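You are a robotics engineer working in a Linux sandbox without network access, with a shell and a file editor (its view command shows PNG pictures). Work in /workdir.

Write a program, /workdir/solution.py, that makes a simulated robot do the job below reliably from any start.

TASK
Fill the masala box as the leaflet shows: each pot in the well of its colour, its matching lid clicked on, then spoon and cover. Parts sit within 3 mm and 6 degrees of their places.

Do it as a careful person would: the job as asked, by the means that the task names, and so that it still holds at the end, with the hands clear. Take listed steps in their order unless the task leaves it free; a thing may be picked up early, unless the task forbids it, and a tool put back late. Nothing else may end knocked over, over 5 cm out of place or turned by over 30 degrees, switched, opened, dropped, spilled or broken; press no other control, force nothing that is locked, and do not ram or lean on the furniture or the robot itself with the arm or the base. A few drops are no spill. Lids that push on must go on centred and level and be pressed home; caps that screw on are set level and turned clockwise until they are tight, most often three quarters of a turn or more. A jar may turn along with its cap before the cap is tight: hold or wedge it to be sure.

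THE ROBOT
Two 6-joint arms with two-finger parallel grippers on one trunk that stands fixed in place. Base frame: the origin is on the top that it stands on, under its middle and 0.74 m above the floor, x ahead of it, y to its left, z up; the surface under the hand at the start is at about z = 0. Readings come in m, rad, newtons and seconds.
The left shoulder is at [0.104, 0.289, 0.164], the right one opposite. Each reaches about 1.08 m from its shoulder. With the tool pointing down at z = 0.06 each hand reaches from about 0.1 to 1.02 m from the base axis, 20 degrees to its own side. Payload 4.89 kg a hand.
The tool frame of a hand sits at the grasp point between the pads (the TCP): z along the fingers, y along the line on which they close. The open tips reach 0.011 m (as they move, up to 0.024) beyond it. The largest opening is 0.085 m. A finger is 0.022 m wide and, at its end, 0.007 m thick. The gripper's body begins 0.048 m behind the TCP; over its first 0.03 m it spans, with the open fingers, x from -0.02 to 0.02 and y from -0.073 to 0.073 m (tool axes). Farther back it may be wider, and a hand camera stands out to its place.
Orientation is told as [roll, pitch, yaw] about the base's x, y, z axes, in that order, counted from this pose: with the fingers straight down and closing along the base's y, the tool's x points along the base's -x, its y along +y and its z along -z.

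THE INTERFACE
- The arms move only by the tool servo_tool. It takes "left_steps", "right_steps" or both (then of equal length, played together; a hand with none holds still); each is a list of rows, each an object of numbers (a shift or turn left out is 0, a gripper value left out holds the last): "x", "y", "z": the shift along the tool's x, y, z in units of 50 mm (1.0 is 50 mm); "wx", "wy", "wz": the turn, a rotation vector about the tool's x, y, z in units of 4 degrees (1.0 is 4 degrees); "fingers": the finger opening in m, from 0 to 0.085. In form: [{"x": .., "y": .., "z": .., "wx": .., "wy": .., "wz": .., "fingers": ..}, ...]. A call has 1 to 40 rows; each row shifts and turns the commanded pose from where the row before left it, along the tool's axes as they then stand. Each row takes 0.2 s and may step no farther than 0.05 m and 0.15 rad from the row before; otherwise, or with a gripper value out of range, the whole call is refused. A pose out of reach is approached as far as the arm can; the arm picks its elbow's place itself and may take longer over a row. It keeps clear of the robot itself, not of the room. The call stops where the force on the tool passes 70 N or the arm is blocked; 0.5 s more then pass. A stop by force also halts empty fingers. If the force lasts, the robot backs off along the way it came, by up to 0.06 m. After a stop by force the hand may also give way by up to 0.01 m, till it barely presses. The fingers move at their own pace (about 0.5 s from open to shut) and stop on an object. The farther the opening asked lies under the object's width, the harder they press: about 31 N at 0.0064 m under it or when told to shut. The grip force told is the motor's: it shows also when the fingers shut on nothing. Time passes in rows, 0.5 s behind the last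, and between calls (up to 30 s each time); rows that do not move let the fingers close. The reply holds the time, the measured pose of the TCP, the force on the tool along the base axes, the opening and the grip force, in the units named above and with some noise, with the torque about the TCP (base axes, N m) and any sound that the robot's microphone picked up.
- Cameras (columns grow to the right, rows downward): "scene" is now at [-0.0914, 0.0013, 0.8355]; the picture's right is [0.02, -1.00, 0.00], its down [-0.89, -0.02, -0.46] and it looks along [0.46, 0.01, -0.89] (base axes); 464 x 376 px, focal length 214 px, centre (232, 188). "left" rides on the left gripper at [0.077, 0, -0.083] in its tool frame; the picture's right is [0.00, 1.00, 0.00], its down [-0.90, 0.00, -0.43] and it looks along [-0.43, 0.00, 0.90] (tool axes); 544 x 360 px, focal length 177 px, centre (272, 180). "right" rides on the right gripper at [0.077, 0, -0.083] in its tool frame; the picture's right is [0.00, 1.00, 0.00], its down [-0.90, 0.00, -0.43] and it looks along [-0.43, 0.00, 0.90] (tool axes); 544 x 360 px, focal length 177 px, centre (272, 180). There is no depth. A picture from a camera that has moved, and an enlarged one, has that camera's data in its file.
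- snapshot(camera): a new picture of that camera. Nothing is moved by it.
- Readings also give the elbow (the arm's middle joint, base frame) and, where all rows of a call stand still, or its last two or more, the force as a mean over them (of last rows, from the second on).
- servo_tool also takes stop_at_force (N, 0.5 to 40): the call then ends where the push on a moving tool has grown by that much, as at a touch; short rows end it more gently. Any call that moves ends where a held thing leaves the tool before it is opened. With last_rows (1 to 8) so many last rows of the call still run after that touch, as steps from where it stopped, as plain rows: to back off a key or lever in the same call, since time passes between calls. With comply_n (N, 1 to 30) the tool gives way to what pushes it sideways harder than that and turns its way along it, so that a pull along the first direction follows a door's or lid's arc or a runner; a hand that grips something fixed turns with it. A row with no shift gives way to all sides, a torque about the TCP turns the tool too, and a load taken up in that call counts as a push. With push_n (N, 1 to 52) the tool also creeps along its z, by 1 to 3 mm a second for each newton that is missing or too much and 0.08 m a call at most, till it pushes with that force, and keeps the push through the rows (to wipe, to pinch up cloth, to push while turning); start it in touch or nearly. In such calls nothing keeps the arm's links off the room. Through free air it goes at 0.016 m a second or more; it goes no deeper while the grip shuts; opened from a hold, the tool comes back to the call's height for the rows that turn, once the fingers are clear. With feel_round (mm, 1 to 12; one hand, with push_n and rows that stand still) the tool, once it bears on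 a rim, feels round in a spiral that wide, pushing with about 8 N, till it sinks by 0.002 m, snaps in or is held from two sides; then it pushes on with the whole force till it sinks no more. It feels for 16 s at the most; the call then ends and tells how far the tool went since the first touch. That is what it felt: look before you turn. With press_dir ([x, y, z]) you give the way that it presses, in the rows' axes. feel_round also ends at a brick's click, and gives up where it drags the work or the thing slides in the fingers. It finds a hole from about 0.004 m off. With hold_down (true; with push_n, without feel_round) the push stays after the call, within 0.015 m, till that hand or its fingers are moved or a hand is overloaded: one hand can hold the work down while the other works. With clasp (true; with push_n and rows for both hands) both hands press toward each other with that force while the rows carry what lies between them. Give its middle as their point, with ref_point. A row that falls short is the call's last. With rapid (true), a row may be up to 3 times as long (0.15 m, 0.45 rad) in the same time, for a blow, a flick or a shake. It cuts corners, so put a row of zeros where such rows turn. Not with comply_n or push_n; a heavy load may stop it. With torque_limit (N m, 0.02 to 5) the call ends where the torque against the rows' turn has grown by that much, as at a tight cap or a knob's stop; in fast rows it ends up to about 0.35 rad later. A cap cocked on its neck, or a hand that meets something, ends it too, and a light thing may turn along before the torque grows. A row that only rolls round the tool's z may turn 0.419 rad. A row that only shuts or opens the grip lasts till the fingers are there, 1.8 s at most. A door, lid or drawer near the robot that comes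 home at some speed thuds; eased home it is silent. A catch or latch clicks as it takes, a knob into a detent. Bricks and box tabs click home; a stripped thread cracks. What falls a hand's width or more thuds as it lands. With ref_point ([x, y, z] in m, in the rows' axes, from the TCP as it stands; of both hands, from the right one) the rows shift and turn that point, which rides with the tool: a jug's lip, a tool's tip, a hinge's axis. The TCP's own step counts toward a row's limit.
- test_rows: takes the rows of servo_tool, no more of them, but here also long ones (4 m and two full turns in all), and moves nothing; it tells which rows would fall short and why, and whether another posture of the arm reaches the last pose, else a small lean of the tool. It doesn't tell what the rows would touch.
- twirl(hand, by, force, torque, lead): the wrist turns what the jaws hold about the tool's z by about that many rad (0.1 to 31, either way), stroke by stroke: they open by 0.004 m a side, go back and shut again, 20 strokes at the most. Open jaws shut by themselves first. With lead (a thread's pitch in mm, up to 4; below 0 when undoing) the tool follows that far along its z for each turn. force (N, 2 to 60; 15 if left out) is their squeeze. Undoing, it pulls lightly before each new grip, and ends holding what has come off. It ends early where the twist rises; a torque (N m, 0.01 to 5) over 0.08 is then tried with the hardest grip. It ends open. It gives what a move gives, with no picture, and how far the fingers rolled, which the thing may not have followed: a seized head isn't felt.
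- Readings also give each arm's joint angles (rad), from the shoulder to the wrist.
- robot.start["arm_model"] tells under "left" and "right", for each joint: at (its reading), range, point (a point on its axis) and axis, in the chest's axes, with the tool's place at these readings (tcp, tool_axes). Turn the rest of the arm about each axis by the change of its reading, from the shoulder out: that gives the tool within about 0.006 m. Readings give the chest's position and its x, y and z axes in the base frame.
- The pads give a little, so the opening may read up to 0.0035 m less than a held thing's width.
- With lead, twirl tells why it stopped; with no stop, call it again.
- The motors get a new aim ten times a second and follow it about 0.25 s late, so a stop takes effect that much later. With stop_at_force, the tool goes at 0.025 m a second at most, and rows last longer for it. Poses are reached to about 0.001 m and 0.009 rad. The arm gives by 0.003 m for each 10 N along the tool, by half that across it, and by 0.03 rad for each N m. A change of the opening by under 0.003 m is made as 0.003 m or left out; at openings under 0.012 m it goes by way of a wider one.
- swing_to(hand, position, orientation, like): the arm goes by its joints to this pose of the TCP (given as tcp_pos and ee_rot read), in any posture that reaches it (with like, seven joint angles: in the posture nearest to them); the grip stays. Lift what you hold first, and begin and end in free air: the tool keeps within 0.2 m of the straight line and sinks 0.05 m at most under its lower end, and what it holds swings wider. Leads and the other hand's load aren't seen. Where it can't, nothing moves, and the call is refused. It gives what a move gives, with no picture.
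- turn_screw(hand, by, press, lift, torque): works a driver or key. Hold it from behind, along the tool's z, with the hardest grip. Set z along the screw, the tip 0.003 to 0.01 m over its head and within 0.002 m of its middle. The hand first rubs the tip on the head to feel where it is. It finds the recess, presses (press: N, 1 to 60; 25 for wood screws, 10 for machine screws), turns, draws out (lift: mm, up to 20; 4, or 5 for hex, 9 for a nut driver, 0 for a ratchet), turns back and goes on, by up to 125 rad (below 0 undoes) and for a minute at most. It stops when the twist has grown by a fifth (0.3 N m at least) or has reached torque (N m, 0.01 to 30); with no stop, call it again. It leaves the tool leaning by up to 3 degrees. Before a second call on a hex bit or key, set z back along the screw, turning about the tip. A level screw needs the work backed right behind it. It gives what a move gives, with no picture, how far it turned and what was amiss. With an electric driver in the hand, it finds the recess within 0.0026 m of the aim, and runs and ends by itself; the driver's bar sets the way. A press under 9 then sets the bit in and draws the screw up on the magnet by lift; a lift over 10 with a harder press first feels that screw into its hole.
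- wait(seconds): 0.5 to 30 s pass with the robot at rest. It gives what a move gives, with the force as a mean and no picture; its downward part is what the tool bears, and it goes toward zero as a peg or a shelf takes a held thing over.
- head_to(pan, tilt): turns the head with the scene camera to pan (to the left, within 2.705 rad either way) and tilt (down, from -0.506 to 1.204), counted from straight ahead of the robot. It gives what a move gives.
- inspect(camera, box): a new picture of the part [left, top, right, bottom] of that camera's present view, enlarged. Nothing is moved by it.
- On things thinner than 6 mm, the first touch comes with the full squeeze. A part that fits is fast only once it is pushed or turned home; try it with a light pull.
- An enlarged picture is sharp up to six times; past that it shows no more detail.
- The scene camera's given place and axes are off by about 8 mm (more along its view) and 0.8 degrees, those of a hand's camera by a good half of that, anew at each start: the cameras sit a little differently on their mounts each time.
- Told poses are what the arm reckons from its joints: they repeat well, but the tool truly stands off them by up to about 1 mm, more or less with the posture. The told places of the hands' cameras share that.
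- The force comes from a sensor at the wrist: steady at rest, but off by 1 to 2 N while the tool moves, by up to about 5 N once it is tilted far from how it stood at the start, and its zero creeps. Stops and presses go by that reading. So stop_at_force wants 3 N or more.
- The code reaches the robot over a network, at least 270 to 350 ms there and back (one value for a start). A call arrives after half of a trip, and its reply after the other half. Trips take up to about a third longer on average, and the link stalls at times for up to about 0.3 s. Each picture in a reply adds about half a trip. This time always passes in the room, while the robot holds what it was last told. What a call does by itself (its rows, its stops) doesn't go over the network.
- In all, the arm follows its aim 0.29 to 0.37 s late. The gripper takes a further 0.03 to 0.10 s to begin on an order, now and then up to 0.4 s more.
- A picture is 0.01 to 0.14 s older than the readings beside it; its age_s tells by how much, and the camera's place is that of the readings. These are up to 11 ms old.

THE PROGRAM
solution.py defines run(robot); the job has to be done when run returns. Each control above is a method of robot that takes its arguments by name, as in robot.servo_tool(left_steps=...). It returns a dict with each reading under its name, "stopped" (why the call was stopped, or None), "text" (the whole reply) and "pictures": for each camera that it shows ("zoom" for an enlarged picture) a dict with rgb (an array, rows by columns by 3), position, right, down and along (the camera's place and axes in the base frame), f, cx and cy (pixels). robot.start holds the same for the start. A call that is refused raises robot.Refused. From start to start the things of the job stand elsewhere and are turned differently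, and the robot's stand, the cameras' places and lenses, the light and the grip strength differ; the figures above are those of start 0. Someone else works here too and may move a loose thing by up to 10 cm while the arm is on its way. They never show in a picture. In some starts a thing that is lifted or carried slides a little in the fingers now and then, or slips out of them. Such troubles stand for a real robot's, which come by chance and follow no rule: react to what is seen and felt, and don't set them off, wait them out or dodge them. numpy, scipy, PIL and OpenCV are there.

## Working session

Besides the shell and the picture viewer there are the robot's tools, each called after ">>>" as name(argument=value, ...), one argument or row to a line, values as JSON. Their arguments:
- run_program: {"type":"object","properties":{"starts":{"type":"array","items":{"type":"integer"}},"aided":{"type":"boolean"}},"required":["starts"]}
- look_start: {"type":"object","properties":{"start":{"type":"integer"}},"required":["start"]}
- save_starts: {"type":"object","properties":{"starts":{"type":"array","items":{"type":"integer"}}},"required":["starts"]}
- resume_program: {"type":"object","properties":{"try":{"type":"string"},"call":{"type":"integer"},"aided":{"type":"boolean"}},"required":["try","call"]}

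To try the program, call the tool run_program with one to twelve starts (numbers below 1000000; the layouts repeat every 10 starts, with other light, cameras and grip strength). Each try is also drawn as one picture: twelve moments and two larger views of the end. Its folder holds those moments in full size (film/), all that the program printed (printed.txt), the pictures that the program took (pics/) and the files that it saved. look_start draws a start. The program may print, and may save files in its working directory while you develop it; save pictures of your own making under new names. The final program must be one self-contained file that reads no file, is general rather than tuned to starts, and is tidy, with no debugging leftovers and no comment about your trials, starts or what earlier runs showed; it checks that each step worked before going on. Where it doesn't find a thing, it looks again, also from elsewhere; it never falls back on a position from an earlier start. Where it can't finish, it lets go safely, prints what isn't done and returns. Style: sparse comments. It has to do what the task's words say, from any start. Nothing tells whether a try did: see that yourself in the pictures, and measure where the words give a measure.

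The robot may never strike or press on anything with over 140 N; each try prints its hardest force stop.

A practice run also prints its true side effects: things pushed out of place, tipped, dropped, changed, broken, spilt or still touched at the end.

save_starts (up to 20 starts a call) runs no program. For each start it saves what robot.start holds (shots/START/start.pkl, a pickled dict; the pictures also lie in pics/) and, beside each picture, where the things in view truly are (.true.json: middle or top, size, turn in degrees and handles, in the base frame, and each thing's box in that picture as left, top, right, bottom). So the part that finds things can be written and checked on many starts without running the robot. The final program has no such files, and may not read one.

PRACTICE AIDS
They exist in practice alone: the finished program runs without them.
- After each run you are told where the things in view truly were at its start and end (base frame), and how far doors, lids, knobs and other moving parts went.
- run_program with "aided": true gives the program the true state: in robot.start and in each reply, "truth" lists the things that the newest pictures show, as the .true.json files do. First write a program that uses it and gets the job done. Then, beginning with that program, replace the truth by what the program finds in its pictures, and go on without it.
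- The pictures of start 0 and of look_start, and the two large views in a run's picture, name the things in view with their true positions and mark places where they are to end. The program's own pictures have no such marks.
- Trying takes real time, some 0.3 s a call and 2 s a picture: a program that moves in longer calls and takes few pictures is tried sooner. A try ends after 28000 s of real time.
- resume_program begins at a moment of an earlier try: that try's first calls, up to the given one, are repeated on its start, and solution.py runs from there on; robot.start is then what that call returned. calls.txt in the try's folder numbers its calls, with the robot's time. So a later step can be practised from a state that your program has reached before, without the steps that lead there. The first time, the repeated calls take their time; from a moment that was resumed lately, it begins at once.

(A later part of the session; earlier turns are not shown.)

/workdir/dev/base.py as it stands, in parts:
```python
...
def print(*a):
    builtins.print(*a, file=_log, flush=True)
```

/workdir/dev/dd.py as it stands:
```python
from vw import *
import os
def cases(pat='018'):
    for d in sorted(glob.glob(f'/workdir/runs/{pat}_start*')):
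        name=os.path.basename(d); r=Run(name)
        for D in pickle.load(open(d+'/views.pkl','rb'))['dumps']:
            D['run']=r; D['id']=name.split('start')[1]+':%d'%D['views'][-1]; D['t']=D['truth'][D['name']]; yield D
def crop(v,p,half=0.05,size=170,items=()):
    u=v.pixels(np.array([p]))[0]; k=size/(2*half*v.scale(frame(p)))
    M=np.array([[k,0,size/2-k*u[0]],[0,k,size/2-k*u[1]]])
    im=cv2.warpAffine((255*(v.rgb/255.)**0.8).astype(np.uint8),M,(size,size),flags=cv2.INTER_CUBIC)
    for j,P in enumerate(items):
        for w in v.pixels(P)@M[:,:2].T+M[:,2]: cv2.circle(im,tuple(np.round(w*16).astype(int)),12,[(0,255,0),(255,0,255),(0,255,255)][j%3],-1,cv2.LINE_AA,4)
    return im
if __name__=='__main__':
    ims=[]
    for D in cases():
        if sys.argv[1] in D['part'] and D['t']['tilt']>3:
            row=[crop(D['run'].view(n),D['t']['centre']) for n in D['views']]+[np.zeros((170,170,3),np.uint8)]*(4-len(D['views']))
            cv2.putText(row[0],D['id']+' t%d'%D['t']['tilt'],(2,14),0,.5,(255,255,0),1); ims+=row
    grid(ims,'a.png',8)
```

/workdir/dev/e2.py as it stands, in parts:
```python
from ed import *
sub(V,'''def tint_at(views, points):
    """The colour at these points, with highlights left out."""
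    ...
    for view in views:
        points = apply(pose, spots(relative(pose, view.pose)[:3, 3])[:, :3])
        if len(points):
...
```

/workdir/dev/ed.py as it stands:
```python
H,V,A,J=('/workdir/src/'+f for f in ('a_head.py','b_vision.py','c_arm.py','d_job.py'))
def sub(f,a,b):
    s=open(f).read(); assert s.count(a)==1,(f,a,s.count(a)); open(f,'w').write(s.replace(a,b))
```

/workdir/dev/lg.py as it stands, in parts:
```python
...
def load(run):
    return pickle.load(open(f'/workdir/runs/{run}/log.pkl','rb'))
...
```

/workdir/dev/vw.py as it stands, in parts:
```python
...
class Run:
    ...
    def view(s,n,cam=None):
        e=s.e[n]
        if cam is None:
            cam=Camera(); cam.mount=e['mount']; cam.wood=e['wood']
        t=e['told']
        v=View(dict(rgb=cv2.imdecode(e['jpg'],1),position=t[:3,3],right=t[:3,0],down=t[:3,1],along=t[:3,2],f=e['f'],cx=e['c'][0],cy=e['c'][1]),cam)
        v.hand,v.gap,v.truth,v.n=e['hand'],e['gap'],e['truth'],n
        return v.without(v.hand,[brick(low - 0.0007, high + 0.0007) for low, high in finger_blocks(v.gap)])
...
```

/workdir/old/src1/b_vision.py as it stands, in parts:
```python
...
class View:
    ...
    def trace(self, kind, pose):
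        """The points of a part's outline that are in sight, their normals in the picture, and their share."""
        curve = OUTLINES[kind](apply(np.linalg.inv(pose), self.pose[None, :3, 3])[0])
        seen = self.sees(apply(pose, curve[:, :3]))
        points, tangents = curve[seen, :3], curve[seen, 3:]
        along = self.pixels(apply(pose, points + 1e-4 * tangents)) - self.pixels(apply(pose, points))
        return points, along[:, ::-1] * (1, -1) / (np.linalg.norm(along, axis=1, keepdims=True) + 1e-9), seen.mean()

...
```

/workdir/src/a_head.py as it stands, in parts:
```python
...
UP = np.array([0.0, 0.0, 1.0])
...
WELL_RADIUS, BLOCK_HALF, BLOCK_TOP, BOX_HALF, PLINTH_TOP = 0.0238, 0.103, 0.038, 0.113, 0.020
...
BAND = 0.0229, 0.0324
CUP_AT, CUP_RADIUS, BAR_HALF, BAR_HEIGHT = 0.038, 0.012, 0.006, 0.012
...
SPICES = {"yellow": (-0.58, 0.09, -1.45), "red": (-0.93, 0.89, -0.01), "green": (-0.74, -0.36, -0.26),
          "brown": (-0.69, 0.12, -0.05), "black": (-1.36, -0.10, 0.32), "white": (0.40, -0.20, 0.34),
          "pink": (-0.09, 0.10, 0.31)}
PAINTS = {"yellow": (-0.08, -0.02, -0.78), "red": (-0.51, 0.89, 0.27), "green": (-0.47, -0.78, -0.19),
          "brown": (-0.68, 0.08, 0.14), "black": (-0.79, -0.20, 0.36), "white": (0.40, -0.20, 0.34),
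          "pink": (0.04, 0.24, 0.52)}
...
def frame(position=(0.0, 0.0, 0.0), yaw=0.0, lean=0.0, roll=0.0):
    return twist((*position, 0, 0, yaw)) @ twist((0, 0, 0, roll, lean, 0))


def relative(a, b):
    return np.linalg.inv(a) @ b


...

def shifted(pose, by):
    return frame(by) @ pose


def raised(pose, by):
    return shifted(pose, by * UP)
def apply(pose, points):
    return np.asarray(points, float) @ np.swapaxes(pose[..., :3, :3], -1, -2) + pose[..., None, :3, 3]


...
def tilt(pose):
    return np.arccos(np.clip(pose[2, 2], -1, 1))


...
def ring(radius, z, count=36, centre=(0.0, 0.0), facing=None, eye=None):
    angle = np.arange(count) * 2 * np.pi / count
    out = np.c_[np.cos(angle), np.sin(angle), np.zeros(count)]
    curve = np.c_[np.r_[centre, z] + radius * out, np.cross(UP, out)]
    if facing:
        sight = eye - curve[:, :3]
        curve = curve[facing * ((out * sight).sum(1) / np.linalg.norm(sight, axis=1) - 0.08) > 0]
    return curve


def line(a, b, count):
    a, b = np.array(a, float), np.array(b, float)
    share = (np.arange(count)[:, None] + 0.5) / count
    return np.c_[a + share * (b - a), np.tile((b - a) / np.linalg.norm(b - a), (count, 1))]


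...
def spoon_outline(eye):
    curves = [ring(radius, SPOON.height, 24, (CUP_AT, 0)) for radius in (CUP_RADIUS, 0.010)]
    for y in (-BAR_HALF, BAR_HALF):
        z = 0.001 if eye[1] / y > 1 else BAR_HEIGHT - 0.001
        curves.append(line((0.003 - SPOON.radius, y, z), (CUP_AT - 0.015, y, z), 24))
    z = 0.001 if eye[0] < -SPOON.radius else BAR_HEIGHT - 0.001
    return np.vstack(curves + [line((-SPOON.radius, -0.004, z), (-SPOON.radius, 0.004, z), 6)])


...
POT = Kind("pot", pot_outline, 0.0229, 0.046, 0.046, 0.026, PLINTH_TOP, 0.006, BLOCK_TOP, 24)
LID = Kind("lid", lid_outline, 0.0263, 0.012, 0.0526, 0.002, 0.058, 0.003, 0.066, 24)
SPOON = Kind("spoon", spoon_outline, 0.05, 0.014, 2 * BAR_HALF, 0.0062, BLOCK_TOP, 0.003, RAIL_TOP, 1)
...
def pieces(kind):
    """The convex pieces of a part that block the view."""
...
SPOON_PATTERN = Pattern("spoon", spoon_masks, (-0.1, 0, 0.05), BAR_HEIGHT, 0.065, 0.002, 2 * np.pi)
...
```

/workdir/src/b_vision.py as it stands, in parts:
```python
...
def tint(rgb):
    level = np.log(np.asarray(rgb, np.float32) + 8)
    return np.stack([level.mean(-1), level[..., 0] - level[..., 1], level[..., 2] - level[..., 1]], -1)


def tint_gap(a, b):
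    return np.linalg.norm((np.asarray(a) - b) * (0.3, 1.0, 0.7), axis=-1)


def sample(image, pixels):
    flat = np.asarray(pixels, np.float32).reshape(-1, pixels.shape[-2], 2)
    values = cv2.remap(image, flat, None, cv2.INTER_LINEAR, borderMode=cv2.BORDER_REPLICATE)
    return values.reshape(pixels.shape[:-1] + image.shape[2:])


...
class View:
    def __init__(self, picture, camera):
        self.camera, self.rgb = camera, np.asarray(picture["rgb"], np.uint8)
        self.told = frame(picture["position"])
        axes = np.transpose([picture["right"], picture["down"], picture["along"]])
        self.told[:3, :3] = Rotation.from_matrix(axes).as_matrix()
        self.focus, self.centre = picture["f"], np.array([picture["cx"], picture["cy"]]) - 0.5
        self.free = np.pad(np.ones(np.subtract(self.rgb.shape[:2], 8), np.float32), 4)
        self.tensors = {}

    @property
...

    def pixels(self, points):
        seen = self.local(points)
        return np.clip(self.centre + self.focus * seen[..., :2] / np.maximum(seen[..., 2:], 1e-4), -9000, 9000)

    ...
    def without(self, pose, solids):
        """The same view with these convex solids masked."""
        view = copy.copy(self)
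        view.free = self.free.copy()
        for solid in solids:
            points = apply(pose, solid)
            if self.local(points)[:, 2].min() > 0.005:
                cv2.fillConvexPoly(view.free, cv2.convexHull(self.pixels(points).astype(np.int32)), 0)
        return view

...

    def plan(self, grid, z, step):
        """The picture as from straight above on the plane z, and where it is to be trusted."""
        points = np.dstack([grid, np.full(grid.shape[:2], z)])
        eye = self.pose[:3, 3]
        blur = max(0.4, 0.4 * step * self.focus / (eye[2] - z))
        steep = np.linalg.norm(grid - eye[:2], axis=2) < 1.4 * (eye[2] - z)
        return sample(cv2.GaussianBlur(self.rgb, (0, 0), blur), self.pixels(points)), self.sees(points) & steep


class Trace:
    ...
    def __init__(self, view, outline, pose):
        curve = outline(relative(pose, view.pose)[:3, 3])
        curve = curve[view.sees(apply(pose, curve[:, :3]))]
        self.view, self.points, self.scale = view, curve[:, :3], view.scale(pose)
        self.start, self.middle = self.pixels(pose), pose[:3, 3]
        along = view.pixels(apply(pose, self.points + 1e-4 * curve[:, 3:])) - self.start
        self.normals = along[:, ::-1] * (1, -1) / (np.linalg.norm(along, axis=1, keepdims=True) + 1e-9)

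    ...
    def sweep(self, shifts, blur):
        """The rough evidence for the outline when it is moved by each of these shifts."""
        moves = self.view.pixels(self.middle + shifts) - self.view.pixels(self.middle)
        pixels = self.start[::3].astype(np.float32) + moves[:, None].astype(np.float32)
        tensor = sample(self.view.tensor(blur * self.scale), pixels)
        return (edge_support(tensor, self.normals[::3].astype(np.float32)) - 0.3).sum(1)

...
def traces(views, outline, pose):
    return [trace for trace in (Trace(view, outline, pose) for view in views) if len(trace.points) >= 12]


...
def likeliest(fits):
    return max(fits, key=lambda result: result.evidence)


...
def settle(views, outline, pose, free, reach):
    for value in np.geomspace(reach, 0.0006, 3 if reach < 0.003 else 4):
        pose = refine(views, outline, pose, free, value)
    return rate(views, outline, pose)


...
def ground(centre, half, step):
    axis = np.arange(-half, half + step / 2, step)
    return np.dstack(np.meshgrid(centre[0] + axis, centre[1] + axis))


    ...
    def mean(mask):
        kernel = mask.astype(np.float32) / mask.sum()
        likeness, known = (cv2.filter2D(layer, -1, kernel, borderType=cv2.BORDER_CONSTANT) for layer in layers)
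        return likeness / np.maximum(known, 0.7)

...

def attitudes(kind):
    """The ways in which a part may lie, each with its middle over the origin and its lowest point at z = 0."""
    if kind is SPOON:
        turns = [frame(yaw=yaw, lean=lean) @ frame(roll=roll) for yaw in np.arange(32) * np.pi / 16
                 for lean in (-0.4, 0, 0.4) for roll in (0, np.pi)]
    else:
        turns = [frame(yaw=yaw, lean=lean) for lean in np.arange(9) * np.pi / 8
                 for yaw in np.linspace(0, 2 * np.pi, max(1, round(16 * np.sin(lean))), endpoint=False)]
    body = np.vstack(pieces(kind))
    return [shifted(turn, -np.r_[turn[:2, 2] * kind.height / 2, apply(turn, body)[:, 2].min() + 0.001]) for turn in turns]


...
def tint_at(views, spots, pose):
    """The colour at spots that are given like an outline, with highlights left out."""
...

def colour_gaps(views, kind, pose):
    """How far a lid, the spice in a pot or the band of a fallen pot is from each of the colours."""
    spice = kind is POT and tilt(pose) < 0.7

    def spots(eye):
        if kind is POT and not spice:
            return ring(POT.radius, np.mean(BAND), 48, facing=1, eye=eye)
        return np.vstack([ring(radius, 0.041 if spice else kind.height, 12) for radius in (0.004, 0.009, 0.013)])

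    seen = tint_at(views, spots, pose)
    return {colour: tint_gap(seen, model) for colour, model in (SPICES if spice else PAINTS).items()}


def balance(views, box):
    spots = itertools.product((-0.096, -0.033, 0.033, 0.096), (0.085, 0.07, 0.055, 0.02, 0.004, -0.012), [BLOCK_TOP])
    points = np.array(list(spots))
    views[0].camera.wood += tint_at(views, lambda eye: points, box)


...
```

View /workdir/v/a.png

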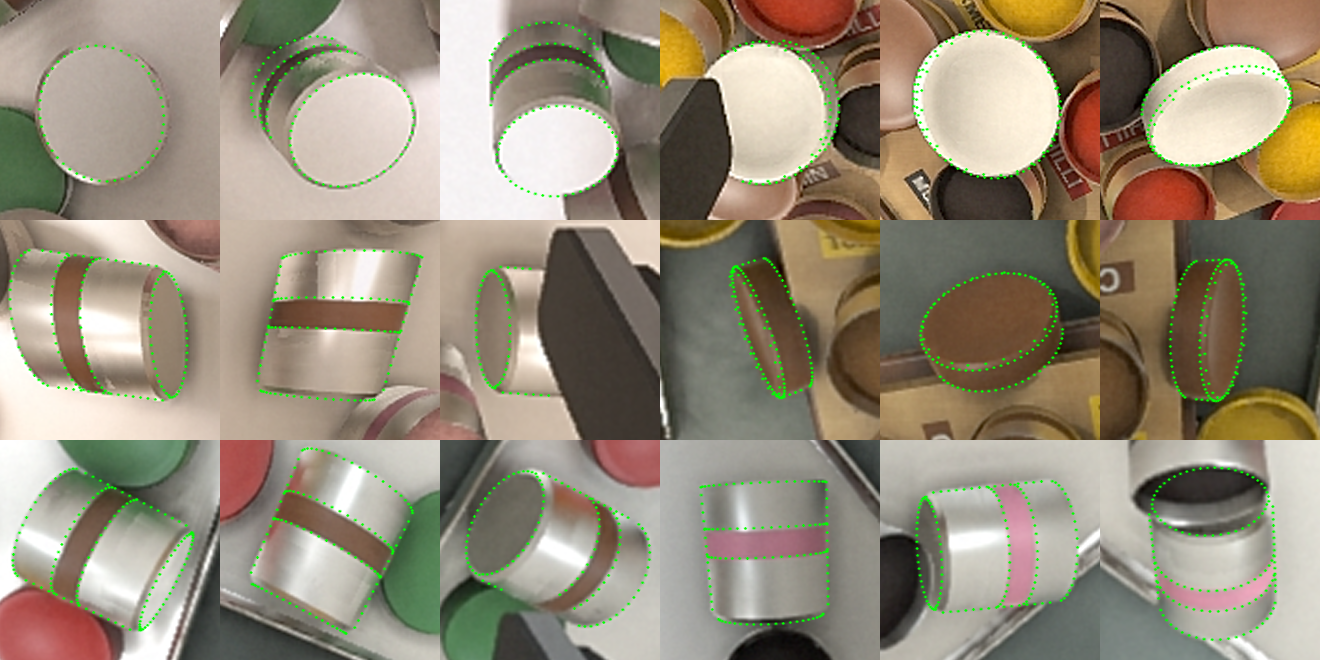

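```bash
cd /workdir/dev; cat > e3.py <<'E'
from ed import *
import re
s=open(V).read()
a=s.index('def attitudes(kind):'); b=s.index('def tint_at(views')
s=s[:a]+s[b:]
a=s.index('def colour_gaps('); b=s.index('def balance(')
s=s[:a]+'''def patches(kind, pose):
    """Spots that show a part's colour as it lies, and the colours that they may have."""
    def disc(z):
        return np.vstack([ring(radius, z, 11) for radius in (0.004, 0.009, 0.013)])

    if kind is SPOON:
        return lambda eye: line((-kind.radius, 0, BAR_HALF), (CUP_AT, 0, BAR_HALF), 32), {"": SPOON_PATTERN.colour}
    if kind is LID:
        return lambda eye: disc(kind.height), PAINTS
    if tilt(pose) < 0.7:
        return lambda eye: disc(0.041), SPICES
    if tilt(pose) > 2.5:
        return lambda eye: disc(0), dict.fromkeys(PAINTS, PAINTS["white"])
    return lambda eye: ring(kind.radius, np.mean(BAND), 64, facing=1, eye=eye), PAINTS


def colour_gaps(views, kind, pose):
    spots, palette = patches(kind, pose)
    seen = tint_at(views, spots, pose)
    return {colour: tint_gap(seen, model) for colour, model in palette.items()}


def attitudes(kind):
    """The ways in which a part may lie, each with its middle over the origin and its lowest point at z = 0."""
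    if kind is SPOON:
        turns = [frame(yaw=yaw, lean=lean) @ frame(roll=roll) for yaw in np.arange(32) * np.pi / 16
                 for lean in (-0.4, 0, 0.4) for roll in (0, np.pi)]
    else:
        turns = [frame(yaw=yaw, lean=lean) for lean in np.arange(13) * np.pi / 12
                 for yaw in np.linspace(0, 2 * np.pi, max(1, round(24 * np.sin(lean))), endpoint=False)]
    body = np.vstack(pieces(kind))
    return [shifted(turn, -np.r_[turn[:2, 2] * kind.height / 2, apply(turn, body)[:, 2].min()]) for turn in turns]


def scan(views, kind, colour, centre, half, step=0.004):
    """Rough poses of a part that may lie in any way, best first, from one square of the table after the other."""
    across = step * np.arange(-5.5, 6)
    shifts = np.array(list(itertools.product(across, across, np.arange(0.002, 0.07, 1.5 * step))))
    results = []
    for spot, way in itertools.product(ground(centre, half, 12 * step).reshape(-1, 2), attitudes(kind)):
        pose = shifted(way, (*spot, 0))
        spots, palette = patches(kind, pose)
        likeness = [view.sweep(view.likeness(palette[colour]), apply(pose, points), shifts) for view in views
                    for points in [spots(view.eye(pose))[::4, :3]] if len(points)]
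        likeness = np.hstack(likeness + [0 * shifts[:, :1]]).mean(1)
        likely = np.flatnonzero(likeness > 0.3)
        if len(likely):
            scores = likeness[likely] * sum(trace.sweep(shifts[likely], step / 2) for trace in traces(views, kind.outline, pose))
            results.append((scores.max(), shifted(pose, shifts[likely[scores.argmax()]])))
    return [pose for _, pose in sorted(results, key=lambda item: -item[0])]


def sightings(views, kind, colour, centre, half):
    """Fits of a part that may lie in any way, each the right way up."""
    flip = frame(kind.height * UP, roll=np.pi)
    guesses = []
    for pose in scan(views, kind, colour, centre, half):
        if len(guesses) < 30 and all(np.abs(pose - other)[:3, 2:].max(0) @ (1, 30) > 0.7 for other in guesses):
            guesses.append(pose)
    free = [0, 1, 2, 3, 4] + [5] * (kind is SPOON)
    fits = [settle(views, kind.outline, pose, free, 0.004) for pose in guesses]
    return [likeliest([found, settle(views, kind.outline, found.pose @ flip, free, 0.002)]) for found in fits]


'''+s[b:]
open(V,'w').write(s)
sub(V,'''        moves = self.view.pixels(self.middle + shifts) - self.view.pixels(self.middle)
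        pixels = self.start[::3].astype(np.float32) + moves[:, None].astype(np.float32)
        tensor = sample(self.view.tensor(blur * self.scale), pixels)
''','''        tensor = self.view.sweep(self.view.tensor(blur * self.scale), self.places[::3], shifts)
''')
sub(V,'''        self.start, self.middle = self.pixels(pose), pose[:3, 3]
''','''        self.places, self.start = apply(pose, self.points), self.pixels(pose)
''')
sub(V,'''        curve = outline(relative(pose, view.pose)[:3, 3])''','''        curve = outline(view.eye(pose))''')
sub(V,'''spots(relative(pose, view.pose)[:3, 3])[:, :3])''','''spots(view.eye(pose))[:, :3])''')
sub(V,'''    def pixels(self, points):
        seen''','''    def eye(self, pose):
        return relative(pose, self.pose)[:3, 3]

    def pixels(self, points):
        seen''')
sub(V,'''        self.tensors = {}
''','''        self.tensors, self.likenesses = {}, {}
''')
sub(V,'''    def plan(self, grid, z, step):''','''    def likeness(self, colour):
        if colour not in self.likenesses:
            gap = tint_gap(tint(self.rgb) - self.camera.wood, colour)
            self.likenesses[colour] = (self.free / (1 + (gap / 0.3) ** 4)).astype(np.float32)
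        return self.likenesses[colour]

    def sweep(self, image, points, shifts):
        """The image's values at these points when they are moved by each of these small shifts."""
        moves = self.pixels(points.mean(0) + shifts) - self.pixels(points.mean(0))
        return sample(image, self.pixels(points).astype(np.float32) + moves[:, None].astype(np.float32))

    def plan(self, grid, z, step):''')
sub(H,'''def shifted(pose, by):
    return frame(by) @ pose
''','''def shifted(pose, by):
    moved = pose.copy()
    moved[:3, 3] += by
    return moved
''')
sub(H,'''    out = np.c_[np.cos(angle), np.sin(angle), np.zeros(count)]
    curve = np.c_[np.r_[centre, z] + radius * out, np.cross(UP, out)]
''','''    out = np.column_stack([np.cos(angle), np.sin(angle), np.zeros(count)])
    curve = np.hstack([(*centre, z) + radius * out, out[:, (1, 0, 2)] * (-1, 1, 0)])
''')
sub(H,'''    for y in (-BAR_HALF, BAR_HALF):
        z = 0.001 if eye[1] / y > 1 else BAR_HEIGHT - 0.001
        curves.append(line((0.003 - SPOON.radius, y, z), (CUP_AT - 0.015, y, z), 24))
    z = 0.001 if eye[0] < -SPOON.radius else BAR_HEIGHT - 0.001
''','''    for y in (-BAR_HALF, BAR_HALF):
        z = 0.001 if (eye[1] / y > 1) == above else BAR_HEIGHT - 0.001
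        curves.append(line((0.003 - SPOON.radius, y, z), (CUP_AT - 0.015, y, z), 24))
    z = 0.001 if (eye[0] < -SPOON.radius) == above else BAR_HEIGHT - 0.001
''')
sub(H,'''    curves = [ring(radius, SPOON.height, 24, (CUP_AT, 0)) for radius in (CUP_RADIUS, 0.010)]
''','''    above = eye[2] > 0
    curves = [ring(radius, above * SPOON.height, 24, (CUP_AT, 0)) for radius in (CUP_RADIUS, 0.010)[:1 + above]]
''')
E
python3 e3.py; cat > t2.py <<'E'
from dd import *
import multiprocessing as mp
KIND={'pot':POT,'lid':LID,'spoon':SPOON}
def mid(kind,pose): return apply(pose,[(0,0,kind.height/2)])[0]
C=list(cases()); T=pickle.load(open('true.pkl','rb'))
def one(i):
    D=C[i]; kind=KIND[D['part'].split()[-1]]; col=D['part'].split()[0] if kind is not SPOON else ''; P=T[D['id']]
    views=[D['run'].view(n) for n in D['views']]
    t0=time.time(); F=sightings(views,kind,col,D['centre'],0.144); dt=time.time()-t0
    G=[colour_gaps(views,kind,f.pose) for f in F]
    ok=[np.linalg.norm(mid(kind,f.pose)-mid(kind,P))<0.003 and f.pose[:3,2]@P[:3,2]>0.98 for f in F]
    col_ok=[g[col]<min(0.4,*g.values())+0.1 for g in G]
    tr=[(f.support,f.evidence,g[col],k,c) for k,(f,g,o,c) in enumerate(zip(F,G,ok,col_ok)) if o]
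    fa=[(f.evidence,f.support,g[col],np.degrees(tilt(f.pose)),1e3*np.linalg.norm(mid(kind,f.pose)-mid(kind,P))) for f,g,o,c in zip(F,G,ok,col_ok) if c and not o]
    print(D['id'],D['part'][:2]+D['part'][-3],'%.0fs'%dt,'T q%.2f e%.0f g%.2f #%d %d'%max(tr) if tr else 'T NONE','F e%.0f q%.2f g%.2f t%.0f d%.0f'%max(fa) if fa else '',flush=True)
    return D['id'],F
if __name__=='__main__':
    cv2.setNumThreads(1)
    with mp.Pool(2) as P: out=dict(P.map(one,[k for k,D in enumerate(C) if D['id'] in sys.argv[1:] or (len(sys.argv)==1 and D['t']['tilt']>3)],1))
    pickle.dump(out,open('scan.pkl','wb'))
E
OMP_NUM_THREADS=1 OPENBLAS_NUM_THREADS=1 python3 t2.py 3:209 9:278 0:237 5:255 9:206 2:411 3:257 0:66 8:177 9:254
```

```text
0:66 yep 16s T q0.70 e118 g0.04 #0 1 F e40 q0.39 g0.34 t43 d99
0:237 pip 22s T q0.60 e78 g0.01 #1 1 F e79 q0.63 g0.05 t161 d272
3:209 brp 55s T NONE F e75 q0.45 g0.13 t7 d235
2:411 whl 72s T q0.73 e171 g0.03 #10 1 F e141 q0.52 g0.03 t164 d105
5:255 brl 51s T NONE F e121 q0.49 g0.30 t166 d125
3:257 whp 78s T q0.50 e104 g0.03 #1 1 F e41 q0.40 g0.14 t54 d124
8:177 brp 61s T q0.69 e189 g0.03 #0 1 F e75 q0.45 g0.19 t6 d99
9:206 brp 58s T q0.60 e147 g0.03 #22 1 F e83 q0.47 g0.18 t6 d130
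9:278 pip 30s T q0.47 e90 g0.01 #12 1 F e55 q0.42 g0.12 t152 d51
9:254 whp 78s T q0.58 e148 g0.04 #21 1 F e110 q0.59 g0.06 t175 d151
```

```bash
cd /workdir/dev; cat > e4.py <<'E'
from ed import *
sub(V,'''        if len(guesses) < 30 and all(np.abs(pose - other)[:3, 2:].max(0) @ (1, 30) > 0.7 for other in guesses):
            guesses.append(pose)
''','''        near = [other for other in guesses if np.linalg.norm(apply(pose - other, [kind.height / 2 * UP])) < 0.02]
        if len(guesses) < 40 and len(near) < 4 and all(pose[:3, 2] @ other[:3, 2] < 0.9 for other in near):
            guesses.append(pose)
''')
sub(V,'''def sightings(views, kind, colour, centre, half):
    """Fits of a part that may lie in any way, each the right way up."""
    flip = frame(kind.height * UP, roll=np.pi)
    guesses = []
    for pose in scan(views, kind, colour, centre, half):
''','''def sightings(views, kind, poses):
    """Fits from the first few of these rough poses that differ from each other, each the right way up."""
    flip = frame(kind.height * UP, roll=np.pi)
    guesses = []
    for pose in poses:
''')
sub(V,'''        view.free = self.free.copy()
''','''        view.free, view.likenesses = self.free.copy(), {}
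''')
E
python3 e4.py; python3 - <<'E'
s=open('t2.py').read()
s=s.replace("F=sightings(views,kind,col,D['centre'],0.144);","""rest=views
    for nm,(pose,seated) in D['parts'].items():
        k=KIND.get(nm.split()[-1])
        if pose is not None and k is not None:
            f=settle(views,(lambda eye:(lambda c:c[c[:,2]+k.seat>=BLOCK_TOP])(k.outline(eye))) if seated is not None else k.outline,pose,[0,1],0.002)
            if f.support>0.55: rest=[v.without(f.pose,pieces(k)) for v in rest]
    F=sightings(views,kind,scan(rest,kind,col,D['centre'],0.144));""")
open('t2.py','w').write(s)
E
(OMP_NUM_THREADS=1 OPENBLAS_NUM_THREADS=1 python3 t2.py > t2.log 2>&1 &)
```

```text
(no output)
```

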